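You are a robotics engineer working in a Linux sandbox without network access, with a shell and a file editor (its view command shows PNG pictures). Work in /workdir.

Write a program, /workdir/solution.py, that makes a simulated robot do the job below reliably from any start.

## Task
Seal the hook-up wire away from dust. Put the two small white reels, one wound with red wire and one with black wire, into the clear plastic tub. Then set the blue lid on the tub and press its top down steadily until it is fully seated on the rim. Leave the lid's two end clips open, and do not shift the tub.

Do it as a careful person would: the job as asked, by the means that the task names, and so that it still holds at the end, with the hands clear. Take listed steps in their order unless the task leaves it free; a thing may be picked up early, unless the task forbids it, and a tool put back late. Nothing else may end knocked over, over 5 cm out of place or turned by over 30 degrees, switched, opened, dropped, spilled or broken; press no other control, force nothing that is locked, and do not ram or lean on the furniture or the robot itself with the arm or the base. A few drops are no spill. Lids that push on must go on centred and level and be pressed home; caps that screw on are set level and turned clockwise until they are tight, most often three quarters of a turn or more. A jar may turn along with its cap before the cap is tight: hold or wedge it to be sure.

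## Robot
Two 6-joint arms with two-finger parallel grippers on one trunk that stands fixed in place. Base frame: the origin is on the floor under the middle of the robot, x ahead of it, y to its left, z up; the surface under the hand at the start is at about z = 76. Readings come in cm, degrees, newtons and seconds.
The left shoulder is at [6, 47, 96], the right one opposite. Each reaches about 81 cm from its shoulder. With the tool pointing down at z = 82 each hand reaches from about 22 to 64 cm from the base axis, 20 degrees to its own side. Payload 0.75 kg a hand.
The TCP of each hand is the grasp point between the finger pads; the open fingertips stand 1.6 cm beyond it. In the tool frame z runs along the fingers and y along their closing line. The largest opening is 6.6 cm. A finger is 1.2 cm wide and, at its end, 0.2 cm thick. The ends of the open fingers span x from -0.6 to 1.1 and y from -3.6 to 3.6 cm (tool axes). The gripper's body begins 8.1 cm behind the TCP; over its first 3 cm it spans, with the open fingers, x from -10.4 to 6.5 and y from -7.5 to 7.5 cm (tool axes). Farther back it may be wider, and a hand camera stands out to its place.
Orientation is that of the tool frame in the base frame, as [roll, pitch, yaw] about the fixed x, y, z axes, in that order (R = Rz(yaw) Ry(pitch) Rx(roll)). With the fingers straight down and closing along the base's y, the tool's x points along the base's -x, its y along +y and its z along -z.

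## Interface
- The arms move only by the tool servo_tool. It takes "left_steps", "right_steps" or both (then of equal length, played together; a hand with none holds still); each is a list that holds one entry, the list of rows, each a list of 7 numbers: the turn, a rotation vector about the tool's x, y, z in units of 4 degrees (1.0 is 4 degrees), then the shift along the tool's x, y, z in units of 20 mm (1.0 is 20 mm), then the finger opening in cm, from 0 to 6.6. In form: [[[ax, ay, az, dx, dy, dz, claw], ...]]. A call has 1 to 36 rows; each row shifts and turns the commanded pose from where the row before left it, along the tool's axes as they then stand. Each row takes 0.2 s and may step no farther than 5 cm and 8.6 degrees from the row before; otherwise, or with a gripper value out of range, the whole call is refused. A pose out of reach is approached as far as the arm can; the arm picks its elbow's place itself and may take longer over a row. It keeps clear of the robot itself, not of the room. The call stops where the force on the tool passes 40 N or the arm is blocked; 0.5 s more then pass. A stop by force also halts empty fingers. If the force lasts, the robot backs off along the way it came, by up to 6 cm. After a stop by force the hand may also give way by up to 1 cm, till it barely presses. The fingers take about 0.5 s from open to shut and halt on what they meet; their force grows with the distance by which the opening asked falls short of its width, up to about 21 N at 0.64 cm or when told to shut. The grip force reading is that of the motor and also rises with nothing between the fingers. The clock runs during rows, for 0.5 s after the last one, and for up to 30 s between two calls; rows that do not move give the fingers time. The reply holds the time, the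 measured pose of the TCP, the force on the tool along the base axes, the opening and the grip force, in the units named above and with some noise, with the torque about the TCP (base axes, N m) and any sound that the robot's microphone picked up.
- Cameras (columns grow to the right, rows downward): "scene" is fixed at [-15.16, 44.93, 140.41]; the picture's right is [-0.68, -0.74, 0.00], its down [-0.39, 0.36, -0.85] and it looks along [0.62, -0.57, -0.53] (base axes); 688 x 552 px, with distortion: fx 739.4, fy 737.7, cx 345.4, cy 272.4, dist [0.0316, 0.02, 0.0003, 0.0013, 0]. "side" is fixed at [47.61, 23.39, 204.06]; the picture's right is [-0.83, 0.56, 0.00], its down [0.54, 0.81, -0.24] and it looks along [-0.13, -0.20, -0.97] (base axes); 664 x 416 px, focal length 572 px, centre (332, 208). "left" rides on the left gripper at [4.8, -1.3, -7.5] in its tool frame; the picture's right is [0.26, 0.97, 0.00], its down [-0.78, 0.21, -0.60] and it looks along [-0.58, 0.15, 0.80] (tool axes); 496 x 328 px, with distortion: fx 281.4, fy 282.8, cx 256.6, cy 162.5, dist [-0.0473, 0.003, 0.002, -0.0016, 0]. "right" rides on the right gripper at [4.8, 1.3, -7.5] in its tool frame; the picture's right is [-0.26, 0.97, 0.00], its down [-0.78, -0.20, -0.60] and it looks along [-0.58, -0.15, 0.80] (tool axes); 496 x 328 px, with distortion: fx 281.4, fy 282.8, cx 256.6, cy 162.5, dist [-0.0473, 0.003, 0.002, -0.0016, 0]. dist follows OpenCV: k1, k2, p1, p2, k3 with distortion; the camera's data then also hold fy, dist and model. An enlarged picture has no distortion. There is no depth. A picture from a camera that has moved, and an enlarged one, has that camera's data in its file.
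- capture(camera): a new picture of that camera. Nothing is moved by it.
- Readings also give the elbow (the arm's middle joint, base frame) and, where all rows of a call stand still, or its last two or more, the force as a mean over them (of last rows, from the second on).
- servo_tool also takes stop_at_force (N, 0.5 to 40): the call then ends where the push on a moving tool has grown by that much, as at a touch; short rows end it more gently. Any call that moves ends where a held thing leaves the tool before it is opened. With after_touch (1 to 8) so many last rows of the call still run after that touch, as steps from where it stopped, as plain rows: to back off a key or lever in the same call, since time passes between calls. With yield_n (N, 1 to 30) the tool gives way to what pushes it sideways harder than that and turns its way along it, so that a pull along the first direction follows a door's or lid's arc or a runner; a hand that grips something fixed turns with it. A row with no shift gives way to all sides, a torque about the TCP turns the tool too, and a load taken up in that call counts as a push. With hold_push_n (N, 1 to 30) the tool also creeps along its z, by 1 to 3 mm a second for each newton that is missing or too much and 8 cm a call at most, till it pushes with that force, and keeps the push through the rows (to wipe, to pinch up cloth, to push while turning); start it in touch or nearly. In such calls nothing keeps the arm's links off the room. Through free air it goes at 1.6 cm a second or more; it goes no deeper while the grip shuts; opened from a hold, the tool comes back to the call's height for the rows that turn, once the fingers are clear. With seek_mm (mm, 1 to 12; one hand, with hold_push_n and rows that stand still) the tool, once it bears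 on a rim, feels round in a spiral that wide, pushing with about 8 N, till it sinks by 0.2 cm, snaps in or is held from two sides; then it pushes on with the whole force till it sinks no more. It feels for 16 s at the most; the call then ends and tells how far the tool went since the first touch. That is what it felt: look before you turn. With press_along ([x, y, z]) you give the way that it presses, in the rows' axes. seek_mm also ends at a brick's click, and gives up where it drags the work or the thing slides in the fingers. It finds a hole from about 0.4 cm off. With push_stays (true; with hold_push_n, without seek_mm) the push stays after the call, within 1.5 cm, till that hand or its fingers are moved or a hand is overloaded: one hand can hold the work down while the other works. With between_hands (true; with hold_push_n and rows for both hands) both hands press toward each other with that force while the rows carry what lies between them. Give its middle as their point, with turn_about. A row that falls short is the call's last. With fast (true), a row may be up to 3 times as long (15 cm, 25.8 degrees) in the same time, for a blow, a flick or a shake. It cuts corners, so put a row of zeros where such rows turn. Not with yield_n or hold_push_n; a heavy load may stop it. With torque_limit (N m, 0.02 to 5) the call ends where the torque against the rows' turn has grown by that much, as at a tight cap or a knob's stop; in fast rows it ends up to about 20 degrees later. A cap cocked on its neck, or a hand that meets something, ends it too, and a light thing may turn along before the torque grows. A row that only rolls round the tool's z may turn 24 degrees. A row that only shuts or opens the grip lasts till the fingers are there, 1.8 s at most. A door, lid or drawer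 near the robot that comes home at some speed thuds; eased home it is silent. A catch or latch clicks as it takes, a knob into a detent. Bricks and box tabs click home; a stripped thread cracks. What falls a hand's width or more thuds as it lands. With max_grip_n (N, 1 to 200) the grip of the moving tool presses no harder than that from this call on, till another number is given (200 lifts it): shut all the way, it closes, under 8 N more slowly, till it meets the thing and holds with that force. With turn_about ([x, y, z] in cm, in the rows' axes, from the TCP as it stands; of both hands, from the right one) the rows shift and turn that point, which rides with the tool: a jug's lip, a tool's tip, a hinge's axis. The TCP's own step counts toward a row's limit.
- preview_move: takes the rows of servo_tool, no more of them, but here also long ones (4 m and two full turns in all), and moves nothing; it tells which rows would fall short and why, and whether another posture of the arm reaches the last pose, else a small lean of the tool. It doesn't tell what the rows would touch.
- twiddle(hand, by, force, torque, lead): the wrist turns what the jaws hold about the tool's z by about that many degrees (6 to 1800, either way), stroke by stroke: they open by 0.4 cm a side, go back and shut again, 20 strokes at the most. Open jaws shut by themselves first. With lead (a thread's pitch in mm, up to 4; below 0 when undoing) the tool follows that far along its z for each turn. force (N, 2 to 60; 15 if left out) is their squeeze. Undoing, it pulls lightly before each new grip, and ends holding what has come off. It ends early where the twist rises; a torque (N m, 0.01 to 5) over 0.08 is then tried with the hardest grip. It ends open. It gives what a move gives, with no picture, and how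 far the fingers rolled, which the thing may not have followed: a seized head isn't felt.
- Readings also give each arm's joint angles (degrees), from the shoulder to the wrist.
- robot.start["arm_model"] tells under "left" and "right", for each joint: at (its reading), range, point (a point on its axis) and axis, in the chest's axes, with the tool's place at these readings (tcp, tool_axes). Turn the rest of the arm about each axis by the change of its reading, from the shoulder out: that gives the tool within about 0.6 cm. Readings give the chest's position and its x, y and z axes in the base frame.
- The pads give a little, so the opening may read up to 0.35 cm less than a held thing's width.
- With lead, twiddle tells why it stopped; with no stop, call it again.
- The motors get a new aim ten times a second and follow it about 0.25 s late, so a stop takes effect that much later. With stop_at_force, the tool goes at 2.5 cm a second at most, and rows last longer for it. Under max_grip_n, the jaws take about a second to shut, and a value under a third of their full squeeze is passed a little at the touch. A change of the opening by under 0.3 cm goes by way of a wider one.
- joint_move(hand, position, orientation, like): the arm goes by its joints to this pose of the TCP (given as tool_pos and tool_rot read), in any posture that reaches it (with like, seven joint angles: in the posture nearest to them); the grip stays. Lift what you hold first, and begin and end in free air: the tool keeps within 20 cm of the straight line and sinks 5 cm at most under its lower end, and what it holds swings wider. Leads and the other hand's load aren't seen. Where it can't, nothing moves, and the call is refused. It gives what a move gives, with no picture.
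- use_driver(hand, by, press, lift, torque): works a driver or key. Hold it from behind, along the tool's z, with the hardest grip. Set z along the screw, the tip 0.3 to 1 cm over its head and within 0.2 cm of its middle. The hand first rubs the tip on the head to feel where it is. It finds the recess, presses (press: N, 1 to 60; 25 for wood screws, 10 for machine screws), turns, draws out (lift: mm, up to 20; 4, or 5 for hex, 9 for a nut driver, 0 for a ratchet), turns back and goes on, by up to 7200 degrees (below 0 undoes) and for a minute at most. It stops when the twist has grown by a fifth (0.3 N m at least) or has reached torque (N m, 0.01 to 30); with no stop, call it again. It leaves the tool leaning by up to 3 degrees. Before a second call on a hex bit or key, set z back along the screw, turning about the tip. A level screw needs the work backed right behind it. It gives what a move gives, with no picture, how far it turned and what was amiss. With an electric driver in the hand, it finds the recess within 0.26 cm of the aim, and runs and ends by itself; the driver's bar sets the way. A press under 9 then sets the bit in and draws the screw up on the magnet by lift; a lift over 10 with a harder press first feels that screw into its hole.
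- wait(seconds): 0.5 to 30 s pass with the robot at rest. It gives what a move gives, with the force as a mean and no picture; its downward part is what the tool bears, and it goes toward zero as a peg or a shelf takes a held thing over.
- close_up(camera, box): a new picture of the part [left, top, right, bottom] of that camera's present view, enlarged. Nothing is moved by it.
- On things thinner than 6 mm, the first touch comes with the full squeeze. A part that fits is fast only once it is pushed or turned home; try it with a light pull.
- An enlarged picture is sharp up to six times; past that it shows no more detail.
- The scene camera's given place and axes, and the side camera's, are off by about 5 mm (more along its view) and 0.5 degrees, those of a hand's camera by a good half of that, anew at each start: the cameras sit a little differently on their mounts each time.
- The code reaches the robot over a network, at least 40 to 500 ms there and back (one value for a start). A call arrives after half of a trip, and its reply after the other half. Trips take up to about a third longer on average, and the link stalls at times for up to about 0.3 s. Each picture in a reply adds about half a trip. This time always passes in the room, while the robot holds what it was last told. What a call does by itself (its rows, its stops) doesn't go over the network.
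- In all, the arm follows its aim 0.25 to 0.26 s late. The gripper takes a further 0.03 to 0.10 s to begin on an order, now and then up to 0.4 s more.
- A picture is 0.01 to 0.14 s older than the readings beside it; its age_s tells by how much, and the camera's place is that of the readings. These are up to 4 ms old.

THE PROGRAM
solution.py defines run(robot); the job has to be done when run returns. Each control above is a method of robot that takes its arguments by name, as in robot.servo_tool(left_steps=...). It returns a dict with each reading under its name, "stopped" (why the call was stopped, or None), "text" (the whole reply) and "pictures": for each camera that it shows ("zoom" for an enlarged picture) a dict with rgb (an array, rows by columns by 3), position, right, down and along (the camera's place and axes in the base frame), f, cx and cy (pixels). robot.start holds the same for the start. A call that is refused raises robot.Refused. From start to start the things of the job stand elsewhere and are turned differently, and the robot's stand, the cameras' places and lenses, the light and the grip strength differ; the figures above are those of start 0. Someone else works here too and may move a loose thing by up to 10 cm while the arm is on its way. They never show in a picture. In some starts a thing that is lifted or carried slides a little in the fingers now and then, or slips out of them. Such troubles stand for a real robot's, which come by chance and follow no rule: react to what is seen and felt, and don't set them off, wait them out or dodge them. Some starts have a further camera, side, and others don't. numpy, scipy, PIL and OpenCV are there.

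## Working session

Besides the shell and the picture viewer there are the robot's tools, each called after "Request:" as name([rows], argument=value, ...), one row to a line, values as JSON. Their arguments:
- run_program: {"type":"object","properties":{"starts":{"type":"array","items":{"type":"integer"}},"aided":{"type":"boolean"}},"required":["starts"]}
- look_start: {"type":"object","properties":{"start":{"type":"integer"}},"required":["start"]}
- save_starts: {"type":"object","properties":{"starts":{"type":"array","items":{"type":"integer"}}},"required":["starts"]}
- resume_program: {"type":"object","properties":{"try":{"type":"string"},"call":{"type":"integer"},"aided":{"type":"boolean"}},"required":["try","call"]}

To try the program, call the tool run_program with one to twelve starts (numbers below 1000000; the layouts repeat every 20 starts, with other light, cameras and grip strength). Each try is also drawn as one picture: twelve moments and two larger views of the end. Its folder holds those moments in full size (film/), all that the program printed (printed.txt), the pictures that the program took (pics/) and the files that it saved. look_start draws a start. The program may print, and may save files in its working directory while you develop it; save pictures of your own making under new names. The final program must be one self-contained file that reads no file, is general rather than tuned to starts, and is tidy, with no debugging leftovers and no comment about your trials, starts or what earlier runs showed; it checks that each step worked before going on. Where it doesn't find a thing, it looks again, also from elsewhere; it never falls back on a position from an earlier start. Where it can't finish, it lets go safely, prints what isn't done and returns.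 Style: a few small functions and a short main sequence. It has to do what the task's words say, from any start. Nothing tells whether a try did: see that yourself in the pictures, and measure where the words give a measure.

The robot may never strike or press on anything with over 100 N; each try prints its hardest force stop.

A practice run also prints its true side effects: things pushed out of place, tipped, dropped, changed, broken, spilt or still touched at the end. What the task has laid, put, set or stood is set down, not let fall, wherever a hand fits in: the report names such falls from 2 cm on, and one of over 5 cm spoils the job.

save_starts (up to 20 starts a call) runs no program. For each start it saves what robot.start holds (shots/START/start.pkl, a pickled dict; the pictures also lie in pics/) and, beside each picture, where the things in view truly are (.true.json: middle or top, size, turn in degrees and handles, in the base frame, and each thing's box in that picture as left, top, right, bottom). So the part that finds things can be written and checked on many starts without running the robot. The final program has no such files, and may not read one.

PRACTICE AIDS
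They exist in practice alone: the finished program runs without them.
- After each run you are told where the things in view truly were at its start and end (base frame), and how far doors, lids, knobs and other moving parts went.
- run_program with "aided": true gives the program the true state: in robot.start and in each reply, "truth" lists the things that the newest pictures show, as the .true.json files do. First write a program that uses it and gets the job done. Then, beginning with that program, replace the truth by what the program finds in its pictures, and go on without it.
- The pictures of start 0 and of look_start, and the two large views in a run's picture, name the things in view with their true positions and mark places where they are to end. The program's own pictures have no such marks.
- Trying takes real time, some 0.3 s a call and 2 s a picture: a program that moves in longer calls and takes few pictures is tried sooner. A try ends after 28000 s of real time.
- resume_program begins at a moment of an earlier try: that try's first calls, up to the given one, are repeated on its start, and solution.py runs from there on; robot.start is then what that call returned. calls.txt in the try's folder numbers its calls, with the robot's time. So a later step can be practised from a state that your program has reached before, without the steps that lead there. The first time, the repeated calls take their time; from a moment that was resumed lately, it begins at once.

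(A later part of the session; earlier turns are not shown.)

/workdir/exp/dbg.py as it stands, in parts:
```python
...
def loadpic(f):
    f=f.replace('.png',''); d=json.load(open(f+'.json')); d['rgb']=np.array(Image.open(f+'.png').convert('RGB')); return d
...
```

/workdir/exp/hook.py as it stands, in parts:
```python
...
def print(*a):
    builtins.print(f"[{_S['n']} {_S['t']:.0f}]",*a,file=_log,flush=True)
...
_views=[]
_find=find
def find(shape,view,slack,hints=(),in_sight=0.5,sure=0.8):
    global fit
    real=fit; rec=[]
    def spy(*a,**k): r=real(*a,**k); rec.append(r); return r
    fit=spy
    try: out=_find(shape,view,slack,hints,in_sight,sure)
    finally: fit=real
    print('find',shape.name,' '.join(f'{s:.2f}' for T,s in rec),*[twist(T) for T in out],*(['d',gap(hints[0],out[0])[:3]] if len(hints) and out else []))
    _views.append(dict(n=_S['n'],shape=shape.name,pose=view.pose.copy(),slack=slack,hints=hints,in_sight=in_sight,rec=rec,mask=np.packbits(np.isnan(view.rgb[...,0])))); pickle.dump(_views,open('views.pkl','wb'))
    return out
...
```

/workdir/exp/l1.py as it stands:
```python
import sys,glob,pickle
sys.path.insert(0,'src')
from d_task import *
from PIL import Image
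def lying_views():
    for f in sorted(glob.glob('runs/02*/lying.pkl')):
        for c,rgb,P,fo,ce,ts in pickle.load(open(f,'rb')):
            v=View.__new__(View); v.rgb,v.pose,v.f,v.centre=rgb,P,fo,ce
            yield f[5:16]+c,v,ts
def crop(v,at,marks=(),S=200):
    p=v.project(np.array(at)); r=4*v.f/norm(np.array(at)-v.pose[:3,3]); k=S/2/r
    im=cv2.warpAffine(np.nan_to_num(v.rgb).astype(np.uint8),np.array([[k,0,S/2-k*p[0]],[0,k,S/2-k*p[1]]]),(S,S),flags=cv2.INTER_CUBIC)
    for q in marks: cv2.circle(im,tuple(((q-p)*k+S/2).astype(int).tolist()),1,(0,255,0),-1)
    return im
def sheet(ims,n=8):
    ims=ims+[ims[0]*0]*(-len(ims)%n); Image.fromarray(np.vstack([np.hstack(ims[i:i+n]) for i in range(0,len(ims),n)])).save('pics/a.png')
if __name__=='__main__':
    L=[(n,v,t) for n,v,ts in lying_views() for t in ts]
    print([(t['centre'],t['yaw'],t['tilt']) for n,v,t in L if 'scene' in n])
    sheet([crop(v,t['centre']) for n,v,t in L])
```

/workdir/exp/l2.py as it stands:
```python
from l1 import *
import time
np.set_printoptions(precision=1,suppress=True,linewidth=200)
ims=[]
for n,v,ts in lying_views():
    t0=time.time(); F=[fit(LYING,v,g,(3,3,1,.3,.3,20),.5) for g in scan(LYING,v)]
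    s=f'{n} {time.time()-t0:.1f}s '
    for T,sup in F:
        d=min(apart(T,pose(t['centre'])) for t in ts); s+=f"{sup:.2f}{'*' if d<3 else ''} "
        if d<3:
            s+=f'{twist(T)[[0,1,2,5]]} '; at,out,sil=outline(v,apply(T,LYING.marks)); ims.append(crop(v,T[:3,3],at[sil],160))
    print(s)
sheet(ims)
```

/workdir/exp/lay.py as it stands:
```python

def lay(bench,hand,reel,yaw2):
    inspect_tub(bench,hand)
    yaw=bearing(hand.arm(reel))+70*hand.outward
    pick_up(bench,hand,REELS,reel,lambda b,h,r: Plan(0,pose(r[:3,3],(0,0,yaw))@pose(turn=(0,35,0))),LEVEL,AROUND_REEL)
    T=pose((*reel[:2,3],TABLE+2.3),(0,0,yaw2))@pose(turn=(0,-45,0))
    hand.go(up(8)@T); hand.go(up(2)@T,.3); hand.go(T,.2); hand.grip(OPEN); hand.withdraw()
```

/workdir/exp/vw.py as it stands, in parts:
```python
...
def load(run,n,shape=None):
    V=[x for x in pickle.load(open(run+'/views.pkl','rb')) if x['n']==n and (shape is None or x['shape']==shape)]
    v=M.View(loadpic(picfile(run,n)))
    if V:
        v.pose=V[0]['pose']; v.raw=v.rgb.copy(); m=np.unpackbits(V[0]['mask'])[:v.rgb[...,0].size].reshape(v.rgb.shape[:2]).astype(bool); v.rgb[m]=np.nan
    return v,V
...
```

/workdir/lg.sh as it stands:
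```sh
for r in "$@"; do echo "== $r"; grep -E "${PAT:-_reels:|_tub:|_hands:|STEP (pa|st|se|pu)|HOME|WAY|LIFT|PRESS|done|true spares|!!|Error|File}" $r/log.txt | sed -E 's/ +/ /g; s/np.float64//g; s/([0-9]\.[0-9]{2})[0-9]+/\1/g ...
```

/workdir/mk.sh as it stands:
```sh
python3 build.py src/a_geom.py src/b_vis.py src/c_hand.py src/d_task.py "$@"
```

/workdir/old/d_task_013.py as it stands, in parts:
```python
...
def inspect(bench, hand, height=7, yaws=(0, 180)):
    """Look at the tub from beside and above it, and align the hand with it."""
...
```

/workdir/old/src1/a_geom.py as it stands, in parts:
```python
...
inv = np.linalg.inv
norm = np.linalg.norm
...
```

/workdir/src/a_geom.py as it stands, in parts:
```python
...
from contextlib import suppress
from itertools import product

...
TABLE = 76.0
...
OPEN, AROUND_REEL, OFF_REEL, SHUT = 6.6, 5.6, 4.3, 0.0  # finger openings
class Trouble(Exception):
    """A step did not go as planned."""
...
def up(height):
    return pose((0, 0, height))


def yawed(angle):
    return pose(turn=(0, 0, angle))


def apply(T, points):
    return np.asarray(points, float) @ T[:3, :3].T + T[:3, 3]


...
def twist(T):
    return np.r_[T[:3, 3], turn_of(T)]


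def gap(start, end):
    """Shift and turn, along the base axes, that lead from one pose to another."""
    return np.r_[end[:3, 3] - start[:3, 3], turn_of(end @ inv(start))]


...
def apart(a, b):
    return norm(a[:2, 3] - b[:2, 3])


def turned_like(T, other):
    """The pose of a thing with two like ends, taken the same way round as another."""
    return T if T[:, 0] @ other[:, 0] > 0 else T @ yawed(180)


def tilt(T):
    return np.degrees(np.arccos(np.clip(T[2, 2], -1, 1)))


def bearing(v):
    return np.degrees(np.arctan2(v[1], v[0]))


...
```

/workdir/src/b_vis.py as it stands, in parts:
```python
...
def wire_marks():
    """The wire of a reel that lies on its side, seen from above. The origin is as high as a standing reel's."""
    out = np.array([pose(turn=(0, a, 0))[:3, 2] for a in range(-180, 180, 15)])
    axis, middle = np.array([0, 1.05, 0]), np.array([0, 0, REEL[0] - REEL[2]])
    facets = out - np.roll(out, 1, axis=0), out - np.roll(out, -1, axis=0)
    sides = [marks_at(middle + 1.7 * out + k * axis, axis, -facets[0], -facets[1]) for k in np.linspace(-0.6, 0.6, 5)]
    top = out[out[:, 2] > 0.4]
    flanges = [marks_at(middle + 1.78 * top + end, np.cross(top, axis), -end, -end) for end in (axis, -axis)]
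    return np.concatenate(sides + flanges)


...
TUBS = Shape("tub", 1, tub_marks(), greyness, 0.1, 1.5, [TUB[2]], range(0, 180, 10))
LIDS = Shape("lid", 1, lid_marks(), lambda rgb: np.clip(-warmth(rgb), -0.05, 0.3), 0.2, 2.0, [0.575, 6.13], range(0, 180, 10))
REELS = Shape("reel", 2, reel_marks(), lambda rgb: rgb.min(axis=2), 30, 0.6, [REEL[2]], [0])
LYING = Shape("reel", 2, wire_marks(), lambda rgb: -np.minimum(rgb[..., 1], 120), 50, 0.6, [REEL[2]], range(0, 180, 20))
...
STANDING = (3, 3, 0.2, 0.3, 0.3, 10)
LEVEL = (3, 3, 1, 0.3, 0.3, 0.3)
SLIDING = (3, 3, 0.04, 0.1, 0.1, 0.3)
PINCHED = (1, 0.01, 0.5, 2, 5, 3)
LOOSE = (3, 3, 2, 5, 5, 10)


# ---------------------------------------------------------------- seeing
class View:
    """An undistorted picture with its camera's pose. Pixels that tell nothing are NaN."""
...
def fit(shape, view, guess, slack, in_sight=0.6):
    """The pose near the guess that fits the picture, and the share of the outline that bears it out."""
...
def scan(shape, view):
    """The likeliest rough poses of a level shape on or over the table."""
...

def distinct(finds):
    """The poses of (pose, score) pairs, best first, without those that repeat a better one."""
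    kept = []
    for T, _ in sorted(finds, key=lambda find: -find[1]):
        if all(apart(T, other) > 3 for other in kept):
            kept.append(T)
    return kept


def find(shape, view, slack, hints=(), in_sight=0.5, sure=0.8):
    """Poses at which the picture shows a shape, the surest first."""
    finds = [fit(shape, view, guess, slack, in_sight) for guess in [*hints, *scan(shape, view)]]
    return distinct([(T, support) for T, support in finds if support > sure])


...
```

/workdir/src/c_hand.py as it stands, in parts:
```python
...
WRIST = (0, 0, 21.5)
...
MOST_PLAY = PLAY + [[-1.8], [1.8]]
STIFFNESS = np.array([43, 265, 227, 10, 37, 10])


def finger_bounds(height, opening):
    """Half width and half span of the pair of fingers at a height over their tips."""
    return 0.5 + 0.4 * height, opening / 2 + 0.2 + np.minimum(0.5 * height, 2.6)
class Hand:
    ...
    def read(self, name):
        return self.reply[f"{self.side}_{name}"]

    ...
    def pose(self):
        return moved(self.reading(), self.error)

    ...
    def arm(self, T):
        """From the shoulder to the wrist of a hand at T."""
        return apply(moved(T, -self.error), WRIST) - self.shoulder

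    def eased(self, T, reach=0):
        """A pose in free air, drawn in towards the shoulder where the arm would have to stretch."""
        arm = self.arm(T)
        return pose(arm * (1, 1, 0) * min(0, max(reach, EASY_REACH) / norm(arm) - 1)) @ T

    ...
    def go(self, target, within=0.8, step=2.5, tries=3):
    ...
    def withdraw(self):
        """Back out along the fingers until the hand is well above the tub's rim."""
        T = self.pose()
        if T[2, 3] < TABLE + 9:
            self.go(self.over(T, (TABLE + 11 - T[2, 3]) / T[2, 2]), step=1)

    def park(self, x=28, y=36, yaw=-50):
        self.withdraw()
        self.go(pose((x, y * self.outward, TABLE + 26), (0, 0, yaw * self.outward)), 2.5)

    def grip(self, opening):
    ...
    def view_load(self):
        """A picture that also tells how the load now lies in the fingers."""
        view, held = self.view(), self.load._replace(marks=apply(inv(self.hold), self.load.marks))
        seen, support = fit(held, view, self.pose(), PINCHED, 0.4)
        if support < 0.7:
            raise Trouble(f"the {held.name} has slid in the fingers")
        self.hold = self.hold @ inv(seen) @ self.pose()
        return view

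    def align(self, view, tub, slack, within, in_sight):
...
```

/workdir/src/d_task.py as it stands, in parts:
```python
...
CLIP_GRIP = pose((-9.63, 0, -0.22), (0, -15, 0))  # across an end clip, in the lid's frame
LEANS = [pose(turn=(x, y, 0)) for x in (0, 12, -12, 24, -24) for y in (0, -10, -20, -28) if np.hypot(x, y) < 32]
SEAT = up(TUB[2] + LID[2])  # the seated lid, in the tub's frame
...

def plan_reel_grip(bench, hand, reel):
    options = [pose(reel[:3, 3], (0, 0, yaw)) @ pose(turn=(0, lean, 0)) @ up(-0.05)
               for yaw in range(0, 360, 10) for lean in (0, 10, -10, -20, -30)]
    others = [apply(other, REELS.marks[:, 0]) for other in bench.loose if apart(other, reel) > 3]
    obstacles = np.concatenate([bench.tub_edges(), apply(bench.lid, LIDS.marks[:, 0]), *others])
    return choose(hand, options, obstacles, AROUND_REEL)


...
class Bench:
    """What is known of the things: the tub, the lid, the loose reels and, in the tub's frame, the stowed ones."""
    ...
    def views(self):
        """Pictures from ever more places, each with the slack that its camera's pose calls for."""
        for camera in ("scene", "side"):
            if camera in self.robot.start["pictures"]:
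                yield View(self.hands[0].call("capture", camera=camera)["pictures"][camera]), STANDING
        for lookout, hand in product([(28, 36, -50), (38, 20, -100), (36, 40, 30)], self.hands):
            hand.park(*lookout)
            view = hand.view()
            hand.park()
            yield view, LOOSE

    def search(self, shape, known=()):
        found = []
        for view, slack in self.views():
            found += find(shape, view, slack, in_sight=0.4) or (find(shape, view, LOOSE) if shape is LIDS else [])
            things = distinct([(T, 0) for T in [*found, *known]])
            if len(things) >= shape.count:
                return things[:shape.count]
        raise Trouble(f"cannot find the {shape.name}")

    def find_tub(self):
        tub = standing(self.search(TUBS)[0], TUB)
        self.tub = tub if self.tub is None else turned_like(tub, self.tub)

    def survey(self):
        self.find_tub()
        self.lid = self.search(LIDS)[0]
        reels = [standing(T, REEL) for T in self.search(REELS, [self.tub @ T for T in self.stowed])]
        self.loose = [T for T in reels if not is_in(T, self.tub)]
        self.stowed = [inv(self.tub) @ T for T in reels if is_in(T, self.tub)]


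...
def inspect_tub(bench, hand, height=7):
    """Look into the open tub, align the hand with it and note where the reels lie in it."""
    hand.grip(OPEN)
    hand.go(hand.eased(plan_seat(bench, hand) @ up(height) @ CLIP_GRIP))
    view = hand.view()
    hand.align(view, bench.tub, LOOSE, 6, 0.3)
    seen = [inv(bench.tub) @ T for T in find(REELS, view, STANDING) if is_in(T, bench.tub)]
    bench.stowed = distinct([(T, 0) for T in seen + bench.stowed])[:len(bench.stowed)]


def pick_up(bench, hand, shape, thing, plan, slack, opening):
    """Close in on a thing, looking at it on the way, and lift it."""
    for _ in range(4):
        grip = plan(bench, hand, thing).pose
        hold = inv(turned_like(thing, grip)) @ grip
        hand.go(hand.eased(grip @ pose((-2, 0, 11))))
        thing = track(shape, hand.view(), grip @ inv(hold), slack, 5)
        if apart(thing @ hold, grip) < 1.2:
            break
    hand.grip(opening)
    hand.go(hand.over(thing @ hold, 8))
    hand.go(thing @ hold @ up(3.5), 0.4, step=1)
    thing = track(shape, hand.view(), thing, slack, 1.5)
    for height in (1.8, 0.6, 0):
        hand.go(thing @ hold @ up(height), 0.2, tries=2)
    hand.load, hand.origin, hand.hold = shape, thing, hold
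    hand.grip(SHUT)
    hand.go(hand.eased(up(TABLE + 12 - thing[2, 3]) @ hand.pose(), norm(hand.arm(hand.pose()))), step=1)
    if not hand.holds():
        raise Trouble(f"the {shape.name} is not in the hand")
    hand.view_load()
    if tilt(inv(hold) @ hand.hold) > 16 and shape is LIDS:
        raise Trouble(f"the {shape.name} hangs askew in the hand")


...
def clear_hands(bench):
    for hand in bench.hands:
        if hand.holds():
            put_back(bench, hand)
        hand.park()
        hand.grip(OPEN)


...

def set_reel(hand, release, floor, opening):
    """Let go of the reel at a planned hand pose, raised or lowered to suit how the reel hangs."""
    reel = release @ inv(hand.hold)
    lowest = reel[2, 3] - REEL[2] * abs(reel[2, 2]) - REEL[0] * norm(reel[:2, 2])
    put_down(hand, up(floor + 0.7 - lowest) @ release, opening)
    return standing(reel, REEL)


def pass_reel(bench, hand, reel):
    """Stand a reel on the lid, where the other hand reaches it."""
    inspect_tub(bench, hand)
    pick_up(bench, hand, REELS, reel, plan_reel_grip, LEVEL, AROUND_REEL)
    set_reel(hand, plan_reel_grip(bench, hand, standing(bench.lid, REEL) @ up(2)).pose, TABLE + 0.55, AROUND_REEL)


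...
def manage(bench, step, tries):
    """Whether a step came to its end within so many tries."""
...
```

View /workdir/pics/a.png

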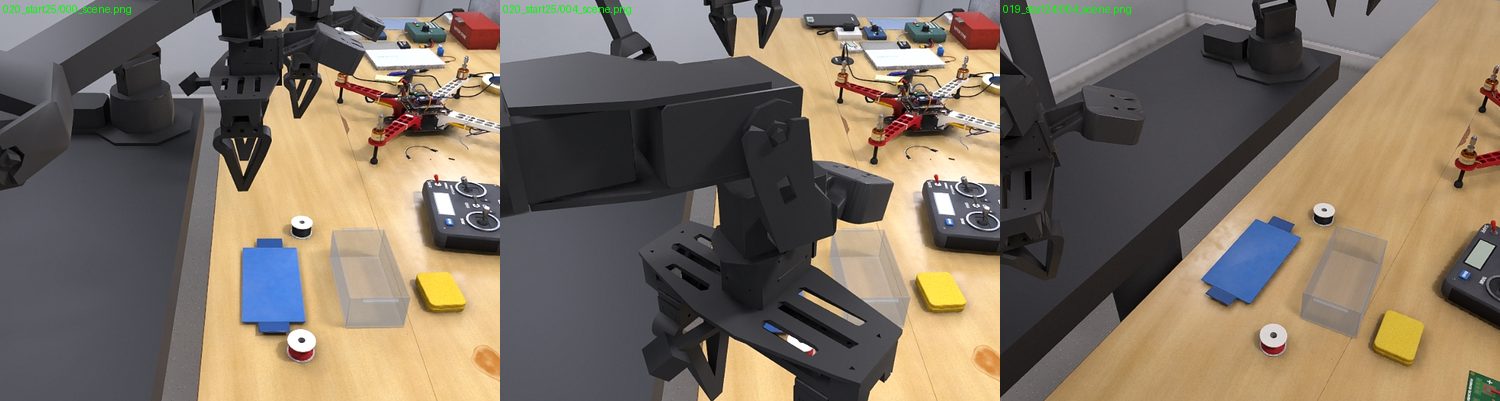

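```bash
cd /workdir
python3 - <<'E'
s=open('src/b_vis.py').read()
s=s.replace("np.array([0, 1.05, 0])","np.array([0, 1.01, 0])").replace("middle + 1.7 * out","middle + 1.6 * out").replace("middle + 1.78 * top","middle + 1.72 * top")
s=s.replace("PINCHED = (1,","TURNING = (3, 3, 1, 0.3, 0.3, 20)\nLEANING = (3, 3, 1, 15, 15, 0.3)\nPINCHED = (1,")
a=s.index('def distinct')
s=s[:a]+'''def distinct(finds, least=-np.inf):
    """The poses of (pose, score) pairs, best first, without those that score too little or repeat a better one."""
    kept = []
    for T, score in sorted(finds, key=lambda find: -find[1]):
        if score >= least and all(apart(T, other) > 3 for other in kept):
            kept.append(T)
    return kept


def find(shape, view, slack, hints=(), in_sight=0.5):
    """Poses at which the picture may show a shape, each with its support."""
    return [fit(shape, view, guess, slack, in_sight) for guess in [*hints, *scan(shape, view)]]


def track(shape, view, last, slack, within, in_sight=0.5, least=0.7):
    """The pose of a thing that should be within so many cm of where it last was."""
    nearby = [T for T in distinct(find(shape, view, slack, [last], in_sight), least) if apart(T, last) < 16]
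    for T in sorted(nearby[:shape.count], key=lambda T: apart(T, last)):
        if apart(T, last) < within:
            return turned_like(T, last)
    raise Trouble(f"the {shape.name} is not where it was")
'''
open('src/b_vis.py','w').write(s)

s=open('src/c_hand.py').read()
s=s.replace('''    def park(self, x=28, y=36, yaw=-50):
        self.withdraw()
        self.go(pose((x, y * self.outward, TABLE + 26), (0, 0, yaw * self.outward)), 2.5)
''','''    def aloft(self, x, y, yaw):
        return pose((x, y * self.outward, TABLE + 26), (0, 0, yaw * self.outward))

    def park(self):
        """Go where the arm does not hide the table from the scene camera."""
        def sight(T):
            rays = np.vstack([camera["along"], np.linspace(T[:3, 3], apply(T, WRIST), 5) - camera["position"]])
            middle, *hidden = rays[:, :2] / np.maximum(-rays[:, 2:], 0.01) * (camera["position"][2] - TABLE)
            return min(40, *norm(hidden - middle, axis=1))

        camera = self.robot.start["pictures"]["scene"]
        self.withdraw()
        self.go(max((self.aloft(*berth) for berth in BERTHS), key=sight), 2.5)
''')
s=s.replace("STIFFNESS = np.array([43, 265, 227, 10, 37, 10])\n","""STIFFNESS = np.array([43, 265, 227, 10, 37, 10])
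# Places high over the table, as x, y and yaw for the left hand.
BERTHS = [(28, 36, -50), (15, 24, -80), (30, 52, -10)]
LOOKOUTS = [(28, 36, -50), (38, 20, -100), (36, 40, 30)]
""")
s=s.replace('''        if support < 0.7:
            raise Trouble(f"the {held.name} has slid in the fingers")
        self.hold = self.hold @ inv(seen) @ self.pose()
        return view
''','''        if support > 0.7:
            self.hold = self.hold @ inv(seen) @ self.pose()
        if self.load is LIDS and (support < 0.7 or tilt(inv(seen) @ self.pose()) > 16):
            raise Trouble("the lid has slid in the fingers")
        return view
''')
open('src/c_hand.py','w').write(s)

s=open('src/d_task.py').read()
s=s.replace('''        for lookout, hand in product([(28, 36, -50), (38, 20, -100), (36, 40, 30)], self.hands):
            hand.park(*lookout)
''','''        for lookout, hand in product(LOOKOUTS, self.hands):
            hand.go(hand.aloft(*lookout), 2.5)
''')
a=s.index('    def search('); b=s.index('    def find_tub')
s=s[:a]+'''    def search(self, shape, known=()):
        """Where the things of a shape are. The longer the search goes on, the less support will do."""
        finds = [(T, 0.9) for T in known]
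        for k, (view, slack) in enumerate(self.views()):
            finds += find(shape, view, slack, in_sight=0.4)
            if shape is LIDS:
                finds += [(T, support - 0.03) for T, support in find(LIDS, view, TUMBLED)]
            if shape is REELS:
                finds += [(T, support - 0.13) for T, support in find(LYING, view, slack, in_sight=0.9)]
            things = distinct(finds, 0.9 - 0.02 * k)
            if len(things) >= shape.count:
                return things[:shape.count]
        raise Trouble(f"cannot find the {shape.name}")

'''+s[b:]
s=s.replace("for T in find(REELS, view, STANDING) if","for T in distinct(find(REELS, view, STANDING), 0.8) if")
s=s.replace('''def plan_reel_grip(bench, hand, reel):
    options = [pose(reel[:3, 3], (0, 0, yaw)) @ pose(turn=(0, lean, 0)) @ up(-0.05)
               for yaw in range(0, 360, 10) for lean in (0, 10, -10, -20, -30)]''','''def plan_reel_grip(bench, hand, reel, every=10):
    options = [reel @ yawed(yaw) @ pose(turn=(0, lean, 0)) for yaw in range(0, 360, every) for lean in range(-30, 11, 10)]''')
s=s.replace('''    if tilt(inv(hold) @ hand.hold) > 16 and shape is LIDS:
        raise Trouble(f"the {shape.name} hangs askew in the hand")
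''','')
s=s.replace("grip @ pose((-2, 0, 11))","grip @ HOVER").replace("TABLE + 12 - thing","TABLE + 10.5 - thing")
s=s.replace("LEANS = [","HOVER = pose((-2, 0, 11))  # from a grip to a good view of it\nLEANS = [")
s=s.replace("    pick_up(bench, hand, REELS, reel, plan_reel_grip, LEVEL, AROUND_REEL)\n","    pick_reel(bench, hand, reel)\n")
s=s.replace('''def set_reel(''','''def pick_reel(bench, hand, reel):
    """Pick up a reel, whether it stands, leans on something or lies on its side."""
    hand.go(hand.eased(plan_reel_grip(bench, hand, reel).pose @ HOVER))
    view = hand.view()
    for least, (shape, slack, every) in product((0.9, 0.7), REEL_POSTURES):
        for seen in distinct(find(shape, view, slack, [reel]), least):
            if apart(seen, reel) < 3.5:
                return pick_up(bench, hand, shape, seen, partial(plan_reel_grip, every=every), slack, AROUND_REEL)
    raise Trouble("the reel is not where it was")


def set_reel(''')
s=s.replace("LEANS = [","REEL_POSTURES = [(REELS, LEVEL, 10), (REELS, LEANING, 10), (LYING, TURNING, 90)]  # with the angle between its grips\nLEANS = [")
open('src/d_task.py','w').write(s)
s=open('src/a_geom.py').read().replace("from itertools","from functools import partial\nfrom itertools"); open('src/a_geom.py','w').write(s)
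s=open('src/b_vis.py').read().replace("LOOSE = (3, 3, 2, 5, 5, 10)\n","LOOSE = (3, 3, 2, 5, 5, 10)\nTUMBLED = (5, 5, 5, 20, 20, 20)\n"); open('src/b_vis.py','w').write(s)

h=open('exp/hook.py').read()
a=h.index('def find('); b=h.index("    _views.append(dict(n=_S['n'],shape=shape.name")
h=h[:a]+'''def find(shape,view,slack,hints=(),in_sight=0.5):
    out=rec=_find(shape,view,slack,hints,in_sight); good=distinct(rec,.75)
    print('find',shape.name if shape is not LYING else 'lying',' '.join(f'{s:.2f}' for T,s in rec),*[twist(T).round(1) for T in good],*(['d',gap(hints[0],good[0])[:3]] if len(hints) and good else []))
'''+h[b:]
open('exp/hook.py','w').write(h)
E
PYTHONPATH=exp:$PYTHONPATH python3 exp/l2.py; cat exp/s1.py; sed -n 1,25p exp/dbg.py
```

```text
020_start25left 0.1s 1.00* [37.  18.6 77.7 67.8] 0.36 0.42 0.36 
020_start25left 0.1s 0.96* [36.7 18.6 77.9 67.3] 0.21 0.29 0.21 
020_start25left 0.1s 0.82* [37.2 18.6 77.1 66.4] 0.64 0.32 0.25 
020_start25left 0.1s 0.96* [37.1 18.7 77.2 67.5] 0.32 0.39 0.54 
020_start25left 0.1s 0.70* [36.9 18.4 76.7 69. ] 0.29 0.36 0.43 
020_start25left 0.1s 0.82* [37.1 18.6 77.1 68.4] 0.46 0.29 0.17 
020_start25right 0.1s 0.82 0.82* [ 33.2  -7.6  76.4 158.2] 0.21 0.54 
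020_start25right 0.1s 0.86 0.86* [ 33.3  -8.   77.5 155.9] 0.00 0.29 
020_start25right 0.1s 0.82* [ 33.2  -7.7  76.5 -21.9] 0.36 0.50 0.43 
020_start25right 0.1s 1.00* [ 33.2  -7.9  76.7 156.9] 0.50 0.21 0.29 
020_start25right 0.1s 1.00* [ 33.2  -8.   76.7 156.5] 0.36 0.25 0.27 
020_start25right 0.1s 0.79 0.82* [ 33.3  -7.6  76.4 154.9] 0.21 0.39 
020_start25scene 0.3s 0.75 0.61 0.43 0.46 
020_start25side 0.2s 1.00* [ 33.5  -8.   77.4 -23.1] 1.00* [36.6 18.4 77.1 66.9] 0.39 0.36 
from dbg import *
from b_vis import *
import time,glob
names={'tub':['spares tub'],'lid':['tub lid'],'reel':['red wire reel','black wire reel']}
cams=sys.argv[1].split(',')
for i in eval(sys.argv[2]):
    s=pickle.load(open(f'shots/{i}/start.pkl','rb')); T={}
    for f in glob.glob(f'shots/{i}/pics/*.true.json'):
        for t in json.load(open(f))['things']: T[t['name']]=t
    for c in cams:
        if c not in s['pictures']: continue
        v=View(s['pictures'][c]); line=f'{i} {c} '
        for nm,sh in zip(names,(TUBS,LIDS,REELS)):
            t0=time.time(); gs=scan(sh,v); t1=time.time()
            fs=[fit(sh,v,g,STANDING) for g in gs]
            d=[min(norm(f[0][:2,3]-T[n]['centre'][:2]) for n in names[nm]) for f in fs]
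            line+=f'| {nm} '+' '.join(f'#{k}:{f[1]:.2f}({e:.1f})' for k,(f,e) in enumerate(zip(fs,d)) if e<2.6 and f[1]>.7)+f' bad {max([f[1] for f,e in zip(fs,d) if e>=2.6]+[0]):.2f} '
        print(line)
import sys,pickle; sys.path.insert(0,'src')
import numpy as np, cv2
from PIL import Image
np.set_printoptions(precision=2, suppress=True, linewidth=170)
import json
def loadpic(f):
    f=f.replace('.png',''); d=json.load(open(f+'.json')); d['rgb']=np.array(Image.open(f+'.png').convert('RGB')); return d
def draw(M,v,fits,box=None,zoom=3):
    """fits: [(shape,T)] ; M: module"""
    im=cv2.resize(np.nan_to_num(v.rgb).astype(np.uint8),None,fx=zoom,fy=zoom,interpolation=cv2.INTER_CUBIC); P=[]
    for k,(sh,T) in enumerate(fits):
        at,out,sil=M.outline(v,M.apply(T,sh.marks)); P.append(at[sil])
        for p in at[sil]: cv2.circle(im,tuple(((p+.5)*zoom-.5).round().astype(int).tolist()),2,[(255,0,0),(0,200,0),(0,0,255),(255,0,255)][k%4],-1)
    if box:
        P=np.concatenate(P); c=(P.min(0)+P.max(0))/2*zoom; h=max(np.ptp(P,axis=0))*zoom*.6
        return Image.fromarray(im).crop((c[0]-h,c[1]-h*.8,c[0]+h,c[1]+h*.8))
    return Image.fromarray(im)
```

Request:
save_starts(starts=[100,101,102,103,104,105,106,107,108,109,110,111,112,113,114,115,116,117,118,119])

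```text
shots/100: start.pkl, pics/000_scene.true.json, pics/000_right.true.json, pics/000_left.true.json, pics/000_side.true.json
shots/101: start.pkl, pics/000_scene.true.json, pics/000_right.true.json, pics/000_left.true.json, pics/000_side.true.json
shots/102: start.pkl, pics/000_scene.true.json, pics/000_right.true.json, pics/000_left.true.json, pics/000_side.true.json
shots/103: start.pkl, pics/000_scene.true.json, pics/000_right.true.json, pics/000_left.true.json, pics/000_side.true.json
shots/104: start.pkl, pics/000_scene.true.json, pics/000_right.true.json, pics/000_left.true.json, pics/000_side.true.json
shots/105: start.pkl, pics/000_scene.true.json, pics/000_right.true.json, pics/000_left.true.json, pics/000_side.true.json
shots/106: start.pkl, pics/000_scene.true.json, pics/000_right.true.json, pics/000_left.true.json, pics/000_side.true.json
shots/107: start.pkl, pics/000_scene.true.json, pics/000_right.true.json, pics/000_left.true.json, pics/000_side.true.json
shots/108: start.pkl, pics/000_scene.true.json, pics/000_right.true.json, pics/000_left.true.json, pics/000_side.true.json
shots/109: start.pkl, pics/000_scene.true.json, pics/000_right.true.json, pics/000_left.true.json, pics/000_side.true.json
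shots/110: start.pkl, pics/000_scene.true.json, pics/000_right.true.json, pics/000_left.true.json, pics/000_side.true.json
shots/111: start.pkl, pics/000_scene.true.json, pics/000_right.true.json, pics/000_left.true.json, pics/000_side.true.json
shots/112: start.pkl, pics/000_scene.true.json, pics/000_right.true.json, pics/000_left.true.json, pics/000_side.true.json
shots/113: start.pkl, pics/000_scene.true.json, pics/000_right.true.json, pics/000_left.true.json, pics/000_side.true.json
shots/114: start.pkl, pics/000_scene.true.json, pics/000_right.true.json, pics/000_left.true.json, pics/000_side.true.json
shots/115: start.pkl, pics/000_scene.true.json, pics/000_right.true.json, pics/000_left.true.json, pics/000_side.true.json
shots/116: start.pkl, pics/000_scene.true.json, pics/000_right.true.json, pics/000_left.true.json, pics/000_side.true.json
shots/117: start.pkl, pics/000_scene.true.json, pics/000_right.true.json, pics/000_left.true.json, pics/000_side.true.json
shots/118: start.pkl, pics/000_scene.true.json, pics/000_right.true.json, pics/000_left.true.json, pics/000_side.true.json
shots/119: start.pkl, pics/000_scene.true.json, pics/000_right.true.json, pics/000_left.true.json, pics/000_side.true.json
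```

```bash
cd /workdir && cat > exp/l3.py <<'E'
from l1 import *
import inspect,b_vis
np.set_printoptions(precision=2,suppress=True,linewidth=200)
src=inspect.getsource(b_vis.wire_marks)
L=[]
for n,v,ts in lying_views():
    for g in scan(LYING,v):
        if min(apart(g,pose(t['centre'])) for t in ts)<3: L.append((v,g))
for r,h,a in product((1.6,1.65,1.7),(.95,1,1.05),(1.78,)):
    exec(src.replace('1.6 *',f'{r} *').replace('1.01',str(h)).replace('1.72',str(a)))
    S=LYING._replace(marks=wire_marks()); F=[fit(S,v,g,TURNING,.5) for v,g in L]
    print(r,h,a,np.array([np.mean([s for T,s in F]),np.min([s for T,s in F]),np.mean([T[2,3] for T,s in F]),np.std([T[2,3] for T,s in F])]))
E
python3 exp/l3.py
cat > exp/s2.py <<'E'
from dbg import *
from d_task import *
import time,glob,types
names={'tub':['spares tub'],'lid':['tub lid'],'reel':['red wire reel','black wire reel']}
def one(i):
    s=pickle.load(open(f'shots/{i}/start.pkl','rb')); T={}; out=[]
    for f in glob.glob(f'shots/{i}/pics/*.true.json'):
        for t in json.load(open(f))['things']: T[t['name']]=t
    for c in s['pictures']:
        v=View(s['pictures'][c]); sl=STANDING if c in('scene','side') else LOOSE
        for nm,sh,slack,ins in (('tub',TUBS,sl,.4),('lid',LIDS,sl,.4),('lidT',LIDS,TUMBLED,.5),('reel',REELS,sl,.4),('lying',LYING,sl,.9)):
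            fs=find(sh,v,slack,in_sight=ins)
            d=np.array([[norm(f[0][:2,3]-T[n]['centre'][:2]) for n in names[sh.name]] for f in fs]).reshape(len(fs),-1); sp=np.array([f[1] for f in fs]); lim=2.8 if sl is STANDING else 5
            bad=[(f[1],f[0][:3,3]) for f,e in zip(fs,d.min(1)) if e>lim]
            out.append((i,c,nm,min(max([0,*sp[d[:,k]<lim]]) for k in range(d.shape[1])),*max(bad,key=lambda b:b[0],default=(0,0))))
    return out
import multiprocessing as mp
R=sum(mp.Pool(4).map(one,eval(sys.argv[1])),[])
for cs in (('scene',),('side',),('left','right')):
    for nm in 'tub lid lidT reel lying'.split():
        r=[x for x in R if x[1] in cs and x[2]==nm]
        print(cs[0],nm,'worst good',*([f'{x[0]}:{x[3]:.2f}' for x in sorted(r,key=lambda x:x[3])[:7]] if nm!='lying' and cs[0]=='scene' else []),'| bad',*[f'{x[0]}:{x[4]:.2f}{x[5].round()}' for x in sorted(r,key=lambda x:-x[4])[:4]])
E
python3 exp/s2.py "[*range(20),*range(100,120)]"
```

```text
1.6 0.95 1.78 [ 0.94  0.68 77.7   0.27]
1.6 1 1.78 [ 0.89  0.61 77.09  0.43]
1.6 1.05 1.78 [ 0.81  0.64 76.33  0.63]
1.65 0.95 1.78 [ 0.94  0.65 77.37  0.28]
1.65 1 1.78 [ 0.95  0.7  76.99  0.34]
1.65 1.05 1.78 [ 0.86  0.64 76.39  0.6 ]
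1.7 0.95 1.78 [ 0.92  0.75 77.18  0.31]
1.7 1 1.78 [ 0.98  0.93 76.65  0.35]
1.7 1.05 1.78 [ 0.97  0.68 76.33  0.42]
scene tub worst good 118:0.87 106:0.88 1:0.91 102:0.94 114:0.96 101:0.96 111:0.96 | bad 1:0.71[18. 28. 79.] 6:0.62[67. 20. 79.] 14:0.61[70. 15. 79.] 108:0.59[21. 61. 79.]
scene lid worst good 116:0.99 0:1.00 1:1.00 2:1.00 3:1.00 4:1.00 5:1.00 | bad 8:0.61[52. 51. 82.] 116:0.51[32. 10. 76.] 111:0.48[36. -6. 82.] 5:0.47[34.  8. 82.]
scene lidT worst good 116:0.99 0:1.00 1:1.00 2:1.00 3:1.00 4:1.00 5:1.00 | bad 8:1.00[45. 56. 76.] 15:0.54[29. -2. 74.] 118:0.54[34.  8. 78.] 112:0.53[31.  8. 76.]
scene reel worst good 0:1.00 1:1.00 2:1.00 3:1.00 4:1.00 5:1.00 6:1.00 | bad 118:0.67[48.  5. 77.] 108:0.61[63. 56. 77.] 110:0.57[ 61. -45.  77.] 106:0.57[45. -1. 77.]
scene lying worst good | bad 5:0.71[ 72. -12.  77.] 110:0.71[ 26. -26.  77.] 9:0.68[ 72. -36.  77.] 14:0.67[58. 41. 77.]
side tub worst good | bad 114:0.87[70. 16. 79.] 101:0.80[69. 15. 79.] 103:0.77[48.  6. 79.] 100:0.77[65. 22. 79.]
side lid worst good | bad 0:0.53[32.  0. 76.] 115:0.51[31.  4. 76.] 110:0.51[32.  0. 76.] 112:0.51[31.  9. 76.]
side lidT worst good | bad 10:0.68[31.  2. 86.] 117:0.67[32.  1. 73.] 0:0.61[32.  1. 74.] 16:0.55[33.  9. 78.]
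side reel worst good | bad 14:1.00[ 82. -52.  77.] 106:0.96[ 77. -48.  77.] 103:0.88[ 89. -43.  77.] 115:0.81[62. 16. 77.]
side lying worst good | bad 116:0.93[ 26. -11.  77.] 14:0.89[ 76. -41.  77.] 17:0.89[56. 45. 77.] 2:0.82[28. -7. 77.]
left tub worst good | bad 117:0.91[68. 20. 78.] 8:0.91[67. 23. 79.] 102:0.91[ 89. -13.  79.] 9:0.89[70. 18. 79.]
left lid worst good | bad 9:0.51[80. 98. 77.] 5:0.50[32. 11. 77.] 19:0.48[72. 54. 82.] 107:0.47[80. 71. 82.]
left lidT worst good | bad 104:0.64[35. -0. 81.] 15:0.52[ 88. -26.  68.] 16:0.46[ 84. -21.  74.] 9:0.46[80. 98. 77.]
left reel worst good | bad 3:0.93[90. 55. 77.] 100:0.93[75. 72. 80.] 7:0.92[66. 20. 78.] 9:0.91[88. 54. 77.]
left lying worst good | bad 19:0.96[ 70. -26.  77.] 111:0.93[ 69. -24.  80.] 0:0.89[ 75. -12.  74.] 16:0.89[ 91. -21.  75.]
```

```bash
cd /workdir && python3 - <<'E'
s=open('src/b_vis.py').read()
s=s.replace("1.01, 0]","0.98, 0]").replace("middle + 1.6 * out","middle + 1.68 * out").replace("middle + 1.72 * top","middle + 1.76 * top")
open('src/b_vis.py','w').write(s)
s=open('src/d_task.py').read()
s=s.replace('''            things = distinct(finds, 0.9 - 0.02 * k)
''','''            things = distinct([(T, support - 0.03 * beyond_reach(T)) for T, support in finds], 0.86 - 0.015 * k)
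''')
s=s.replace('''        finds = [(T, 0.9) for T in known]
''','''        def beyond_reach(T):
            return max(0, min(apart(T, pose(hand.shoulder)) for hand in self.hands) - 64)

        finds = [(T, 0.9 + 0.03 * beyond_reach(T)) for T in known]
''')
open('src/d_task.py','w').write(s)
E
cat > exp/b1.py <<'E'
from dbg import *
from d_task import *
import glob,types
S=[(i,pickle.load(open(f'shots/{i}/start.pkl','rb'))) for i in [*range(20),*range(100,120)]]
for r in ('020_start25','019_start24'):
    s=dict(S[0][1]); s['pictures']={'scene':loadpic(f'runs/{r}/pics/000_scene.png')}; S.append((r,s))
for i,s in S:
    b=Bench(types.SimpleNamespace(start=s)); out=[]
    for h in b.hands: h.go=lambda T,w: out.append(T[:2,3]); h.park()
    c=s['pictures']['scene']; p=np.array(c['position']); a=np.array(c['along'])
    if p[0]<60 or any(o[0]!=28 for o in out): print(i,p.round(),(p+a*(76-p[2])/a[2]).round()[:2],*out)
E
python3 exp/b1.py
cat > exp/lay3.py <<'E'

def _run(robot):
    bench = Bench(robot); clear_hands(bench); bench.survey()
    for hand,reel in zip(bench.hands,sorted(bench.loose,key=lambda T:-T[1,3])):
        _S['hand']=hand
        with suppress(Trouble): lay(bench,hand,reel,bearing(hand.arm(reel))+np.random.default_rng().uniform(-10,40)*hand.outward)
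        clear_hands(bench)
    print('STEP pu LAID')
    manage(bench, stow_reels, 4)
E
sed -i 's/+70\*hand.outward/+100*hand.outward/' exp/lay.py; sh mk.sh exp/hook.py exp/lay.py exp/lay3.py
```

```text
0 [-15.  45. 140.] [ 60. -24.] [28. 36.] [ 28. -36.]
5 [ 71.  61. 178.] [21. -8.] [30. 52.] [ 28. -36.]
9 [ 33.  58. 145.] [ 27. -11.] [30. 52.] [ 28. -36.]
19 [ 57.  52. 133.] [ 21. -23.] [28. 36.] [ 28. -36.]
102 [ 33.  64. 141.] [ 24. -15.] [30. 52.] [ 28. -36.]
110 [ 44.  62. 136.] [ 25. -17.] [30. 52.] [ 28. -36.]
020_start25 [ 28. -57. 134.] [28. 29.] [28. 36.] [ 30. -52.]
019_start24 [ 62. -54. 138.] [23.  9.] [28. 36.] [ 15. -24.]
```

Request:
run_program(starts=[25,47,57], aided=true)

```text
start 25: the program ran to its end; ended at 58 s after 32 calls; force stops 0; side effects: none; picture: runs/022_start25/film.png
truly, at the start (base frame, cm): red wire reel middle [35.5, -8.2, 77.2], turned 123.0 degrees; spares tub middle [46.3, 3.8, 79.0], turned -89.0 degrees; black wire reel middle [37.8, 18.3, 77.2], turned -17.0 degrees; left lid clip middle [32.0, 14.5, 76.7], turned to 99.9 degrees (shut 0.0, open 100.0); tub lid middle [32.0, 5.0, 76.3], turned -90.0 degrees; right lid clip middle [32.0, -4.5, 76.7], turned to 99.9 degrees (shut 0.0, open 100.0); fourth propeller nut middle [55.5, 42.8, 86.9], turned -90.0 degrees; transmitter bind button middle [62.4, 15.7, 80.2], slid to -0.0 (shut 0.0, open 0.2); fourth motor middle [55.5, 42.8, 83.4], turned to 0.0 degrees (shut 0.0, open 360.0); red arming switch middle [63.6, 27.9, 81.4], turned to -22.0 degrees (shut -22.0, open 22.0); sponge middle [57.5, 2.5, 76.9]; yaw stick middle [68.1, 15.9, 82.3], turned to 0.0 degrees (shut -26.0, open 26.0); throttle stick middle [68.1, 26.0, 81.9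], turned to -26.0 degrees (shut -26.0, open 26.0); transmitter power switch middle [68.3, 20.9, 81.4], turned to -22.0 degrees (shut -22.0, open 22.0); radio transmitter middle [71.9, 20.4, 78.3], turned -98.0 degrees; jumper pins middle [63.7, 44.9, 76.1], turned -40.0 degrees
truly, at the end (base frame, cm): red wire reel middle [35.5, -8.2, 77.2], turned 123.0 degrees; spares tub middle [46.3, 3.8, 79.0], turned -89.0 degrees; black wire reel middle [36.6, 18.8, 77.9], turned -126.0 degrees; left lid clip middle [32.0, 14.5, 76.7], turned to 99.9 degrees (shut 0.0, open 100.0); tub lid middle [32.0, 5.0, 76.3], turned -90.0 degrees; right lid clip middle [32.0, -4.5, 76.7], turned to 99.9 degrees (shut 0.0, open 100.0); sponge middle [57.5, 2.5, 76.9]; transmitter bind button middle [62.4, 15.7, 80.2], slid to -0.0 (shut 0.0, open 0.2); yaw stick middle [68.1, 15.9, 82.3], turned to 0.0 degrees (shut -26.0, open 26.0); red arming switch middle [63.6, 27.9, 81.4], turned to -22.0 degrees (shut -22.0, open 22.0); transmitter power switch middle [68.3, 20.9, 81.4], turned to -22.0 degrees (shut -22.0, open 22.0); radio transmitter middle [71.9, 20.4, 78.3], turned -98.0 degrees; throttle stick middle [68.1, 26.0, 81.9], turned to -26.0 degrees (shut -26.0, open 26.0); green power board middle [70.0, 0.0, 76.2], turned -84.0 degrees; fourth propeller nut middle [55.5, 42.8, 86.9], turned -90.0 degrees; fourth motor middle [55.5, 42.8, 83.4], turned to 0.0 degrees (shut 0.0, open 360.0)
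truly, parts that move: left lid clip turns from 0 (shut) to 100 (open) degrees: 99.9 at the start, 99.9 to 99.9 on the way, 99.9 at the end; right lid clip turns from 0 (shut) to 100 (open) degrees: 99.9 at the start, 99.9 to 99.9 on the way, 99.9 at the end; transmitter bind button slides from 0 (shut) to 2 (open) mm: -0 at the start, -0 to -0 on the way, -0 at the end; fourth motor turns from 0 (shut) to 360 (open) degrees: 0 at the start, 0 to 0 on the way, 0 at the end; red arming switch turns from -22 (shut) to 22 (open) degrees: -22 at the start, -22 to -22 on the way, -22 at the end; yaw stick turns from -26 (shut) to 26 (open) degrees: 0 at the start, 0 to 0 on the way, 0 at the end; throttle stick turns from -26 (shut) to 26 (open) degrees: -26 at the start, -26 to -26 on the way, -26 at the end; transmitter power switch turns from -22 (shut) to 22 (open) degrees: -22 at the start, -22 to -22 on the way, -22 at the end
CRASH

start 47: the program ran to its end; ended at 130 s after 64 calls; force stops 0; side effects: none; picture: runs/022_start47/film.png
truly, at the start (base frame, cm): red wire reel middle [46.0, -14.4, 77.2], turned -90.0 degrees; spares tub middle [47.8, 3.6, 79.0], turned 87.0 degrees; black wire reel middle [42.1, 17.0, 77.2], turned -91.0 degrees; right lid clip middle [32.0, -4.5, 76.7], turned to 99.9 degrees (shut 0.0, open 100.0); tub lid middle [32.0, 5.0, 76.3], turned -90.0 degrees; left lid clip middle [32.0, 14.5, 76.7], turned to 99.9 degrees (shut 0.0, open 100.0); sponge middle [57.5, 2.5, 76.9]; steel washer middle [60.5, -33.4, 77.5], turned -90.0 degrees
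truly, at the end (base frame, cm): red wire reel middle [45.3, -16.0, 77.9], turned -53.0 degrees; spares tub middle [47.8, 3.6, 79.0], turned 87.0 degrees; black wire reel middle [42.2, 16.9, 77.2], turned -91.0 degrees; right lid clip middle [32.0, -4.5, 76.7], turned to 99.9 degrees (shut 0.0, open 100.0); steel washer middle [60.5, -33.4, 77.5], turned -90.0 degrees; tub lid middle [32.0, 5.0, 76.3], turned -90.0 degrees; steel washer middle [63.7, -31.8, 77.5], turned -90.0 degrees; steel parts dish middle [62.5, -34.0, 78.1], turned -90.0 degrees; sponge middle [57.5, 2.5, 76.9]; steel washer middle [65.1, -34.4, 77.5], turned -90.0 degrees; left lid clip middle [32.0, 14.5, 76.7], turned to 99.9 degrees (shut 0.0, open 100.0); flux remover spray trigger middle [74.2, -33.8, 91.0], turned to -0.0 degrees (shut 0.0, open 20.0); soldering iron middle [78.8, -15.5, 80.4], turned -90.0 degrees; green power board middle [70.0, 0.0, 76.2], turned -84.0 degrees; flux remover spray middle [74.2, -36.8, 85.7], turned -90.0 degrees; iron cord middle [79.2, -17.6, 76.8]
truly, parts that move: right lid clip turns from 0 (shut) to 100 (open) degrees: 99.9 at the start, 99.9 to 99.9 on the way, 99.9 at the end; left lid clip turns from 0 (shut) to 100 (open) degrees: 99.9 at the start, 99.9 to 99.9 on the way, 99.9 at the end; transmitter bind button slides from 0 (shut) to 2 (open) mm: -0 at the start, -0 to -0 on the way, -0 at the end; yaw stick turns from -26 (shut) to 26 (open) degrees: 0 at the start, 0 to 0 on the way, 0 at the end; throttle stick turns from -26 (shut) to 26 (open) degrees: -26 at the start, -26 to -26 on the way, -26 at the end; fourth motor turns from 0 (shut) to 360 (open) degrees: 0 at the start, 0 to 0 on the way, 0 at the end; flux remover spray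 trigger turns from 0 (shut) to 20 (open) degrees: -0 at the start, -0 to -0 on the way, -0 at the end
CRASH

start 57: the program ran to its end; ended at 278 s after 168 calls; force stops 0; side effects: none; picture: runs/022_start57/film.png
truly, at the start (base frame, cm): red wire reel middle [42.2, -18.4, 77.2], turned -98.0 degrees; spares tub middle [45.0, 5.0, 79.0], turned -90.0 degrees; black wire reel middle [34.4, 17.9, 77.2], turned -171.0 degrees; right lid clip middle [32.0, -4.5, 76.7], turned to 99.9 degrees (shut 0.0, open 100.0); tub lid middle [32.0, 5.0, 76.3], turned -90.0 degrees; left lid clip middle [32.0, 14.5, 76.7], turned to 99.9 degrees (shut 0.0, open 100.0); sponge middle [57.5, 2.5, 76.9]; fourth propeller nut middle [55.5, 42.8, 86.9], turned -90.0 degrees; transmitter bind button middle [62.4, 15.7, 80.2], slid to -0.0 (shut 0.0, open 0.2); steel parts dish middle [62.5, -34.0, 78.1], turned -90.0 degrees
truly, at the end (base frame, cm): red wire reel middle [46.2, 6.1, 78.1], turned -90.0 degrees; spares tub middle [45.0, 5.0, 79.0], turned -90.0 degrees; black wire reel middle [46.2, -0.3, 77.4], turned -80.0 degrees; fourth propeller nut middle [55.5, 42.8, 86.9], turned -90.0 degrees; left lid clip middle [32.0, 14.5, 76.7], turned to 99.9 degrees (shut 0.0, open 100.0); fourth motor middle [55.5, 42.8, 83.4], turned to 0.0 degrees (shut 0.0, open 360.0); tub lid middle [32.0, 5.0, 76.3], turned -90.0 degrees; right lid clip middle [32.0, -4.5, 76.7], turned to 99.9 degrees (shut 0.0, open 100.0); steel parts dish middle [62.5, -34.0, 78.1], turned -90.0 degrees
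truly, parts that move: right lid clip turns from 0 (shut) to 100 (open) degrees: 99.9 at the start, 99.9 to 99.9 on the way, 99.9 at the end; left lid clip turns from 0 (shut) to 100 (open) degrees: 99.9 at the start, 99.9 to 99.9 on the way, 99.9 at the end; transmitter bind button slides from 0 (shut) to 2 (open) mm: -0 at the start, -0 to -0 on the way, -0 at the end; fourth motor turns from 0 (shut) to 360 (open) degrees: 0 at the start, 0 to 0 on the way, 0 at the end; yaw stick turns from -26 (shut) to 26 (open) degrees: 0 at the start, 0 to 0 on the way, 0 at the end; throttle stick turns from -26 (shut) to 26 (open) degrees: -26 at the start, -26 to -26 on the way, -26 at the end; red arming switch turns from -22 (shut) to 22 (open) degrees: -22 at the start, -22 to -22 on the way, -22 at the end; transmitter power switch turns from -22 (shut) to 22 (open) degrees: -22 at the start, -22 to -22 on the way, -22 at the end
```

```bash
cd /workdir && for r in runs/021_*; do PAT='_reels:|STEP|HELD|grip \w+ (0|4.3)|true spares|!!|Error|File' sh lg.sh $r | sed -n '1p;/LAID/,$p' | cut -c1-110 | head -30; done
```

```text
== runs/021_*grep: runs/021_*/log.txt: No such file or directory
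```

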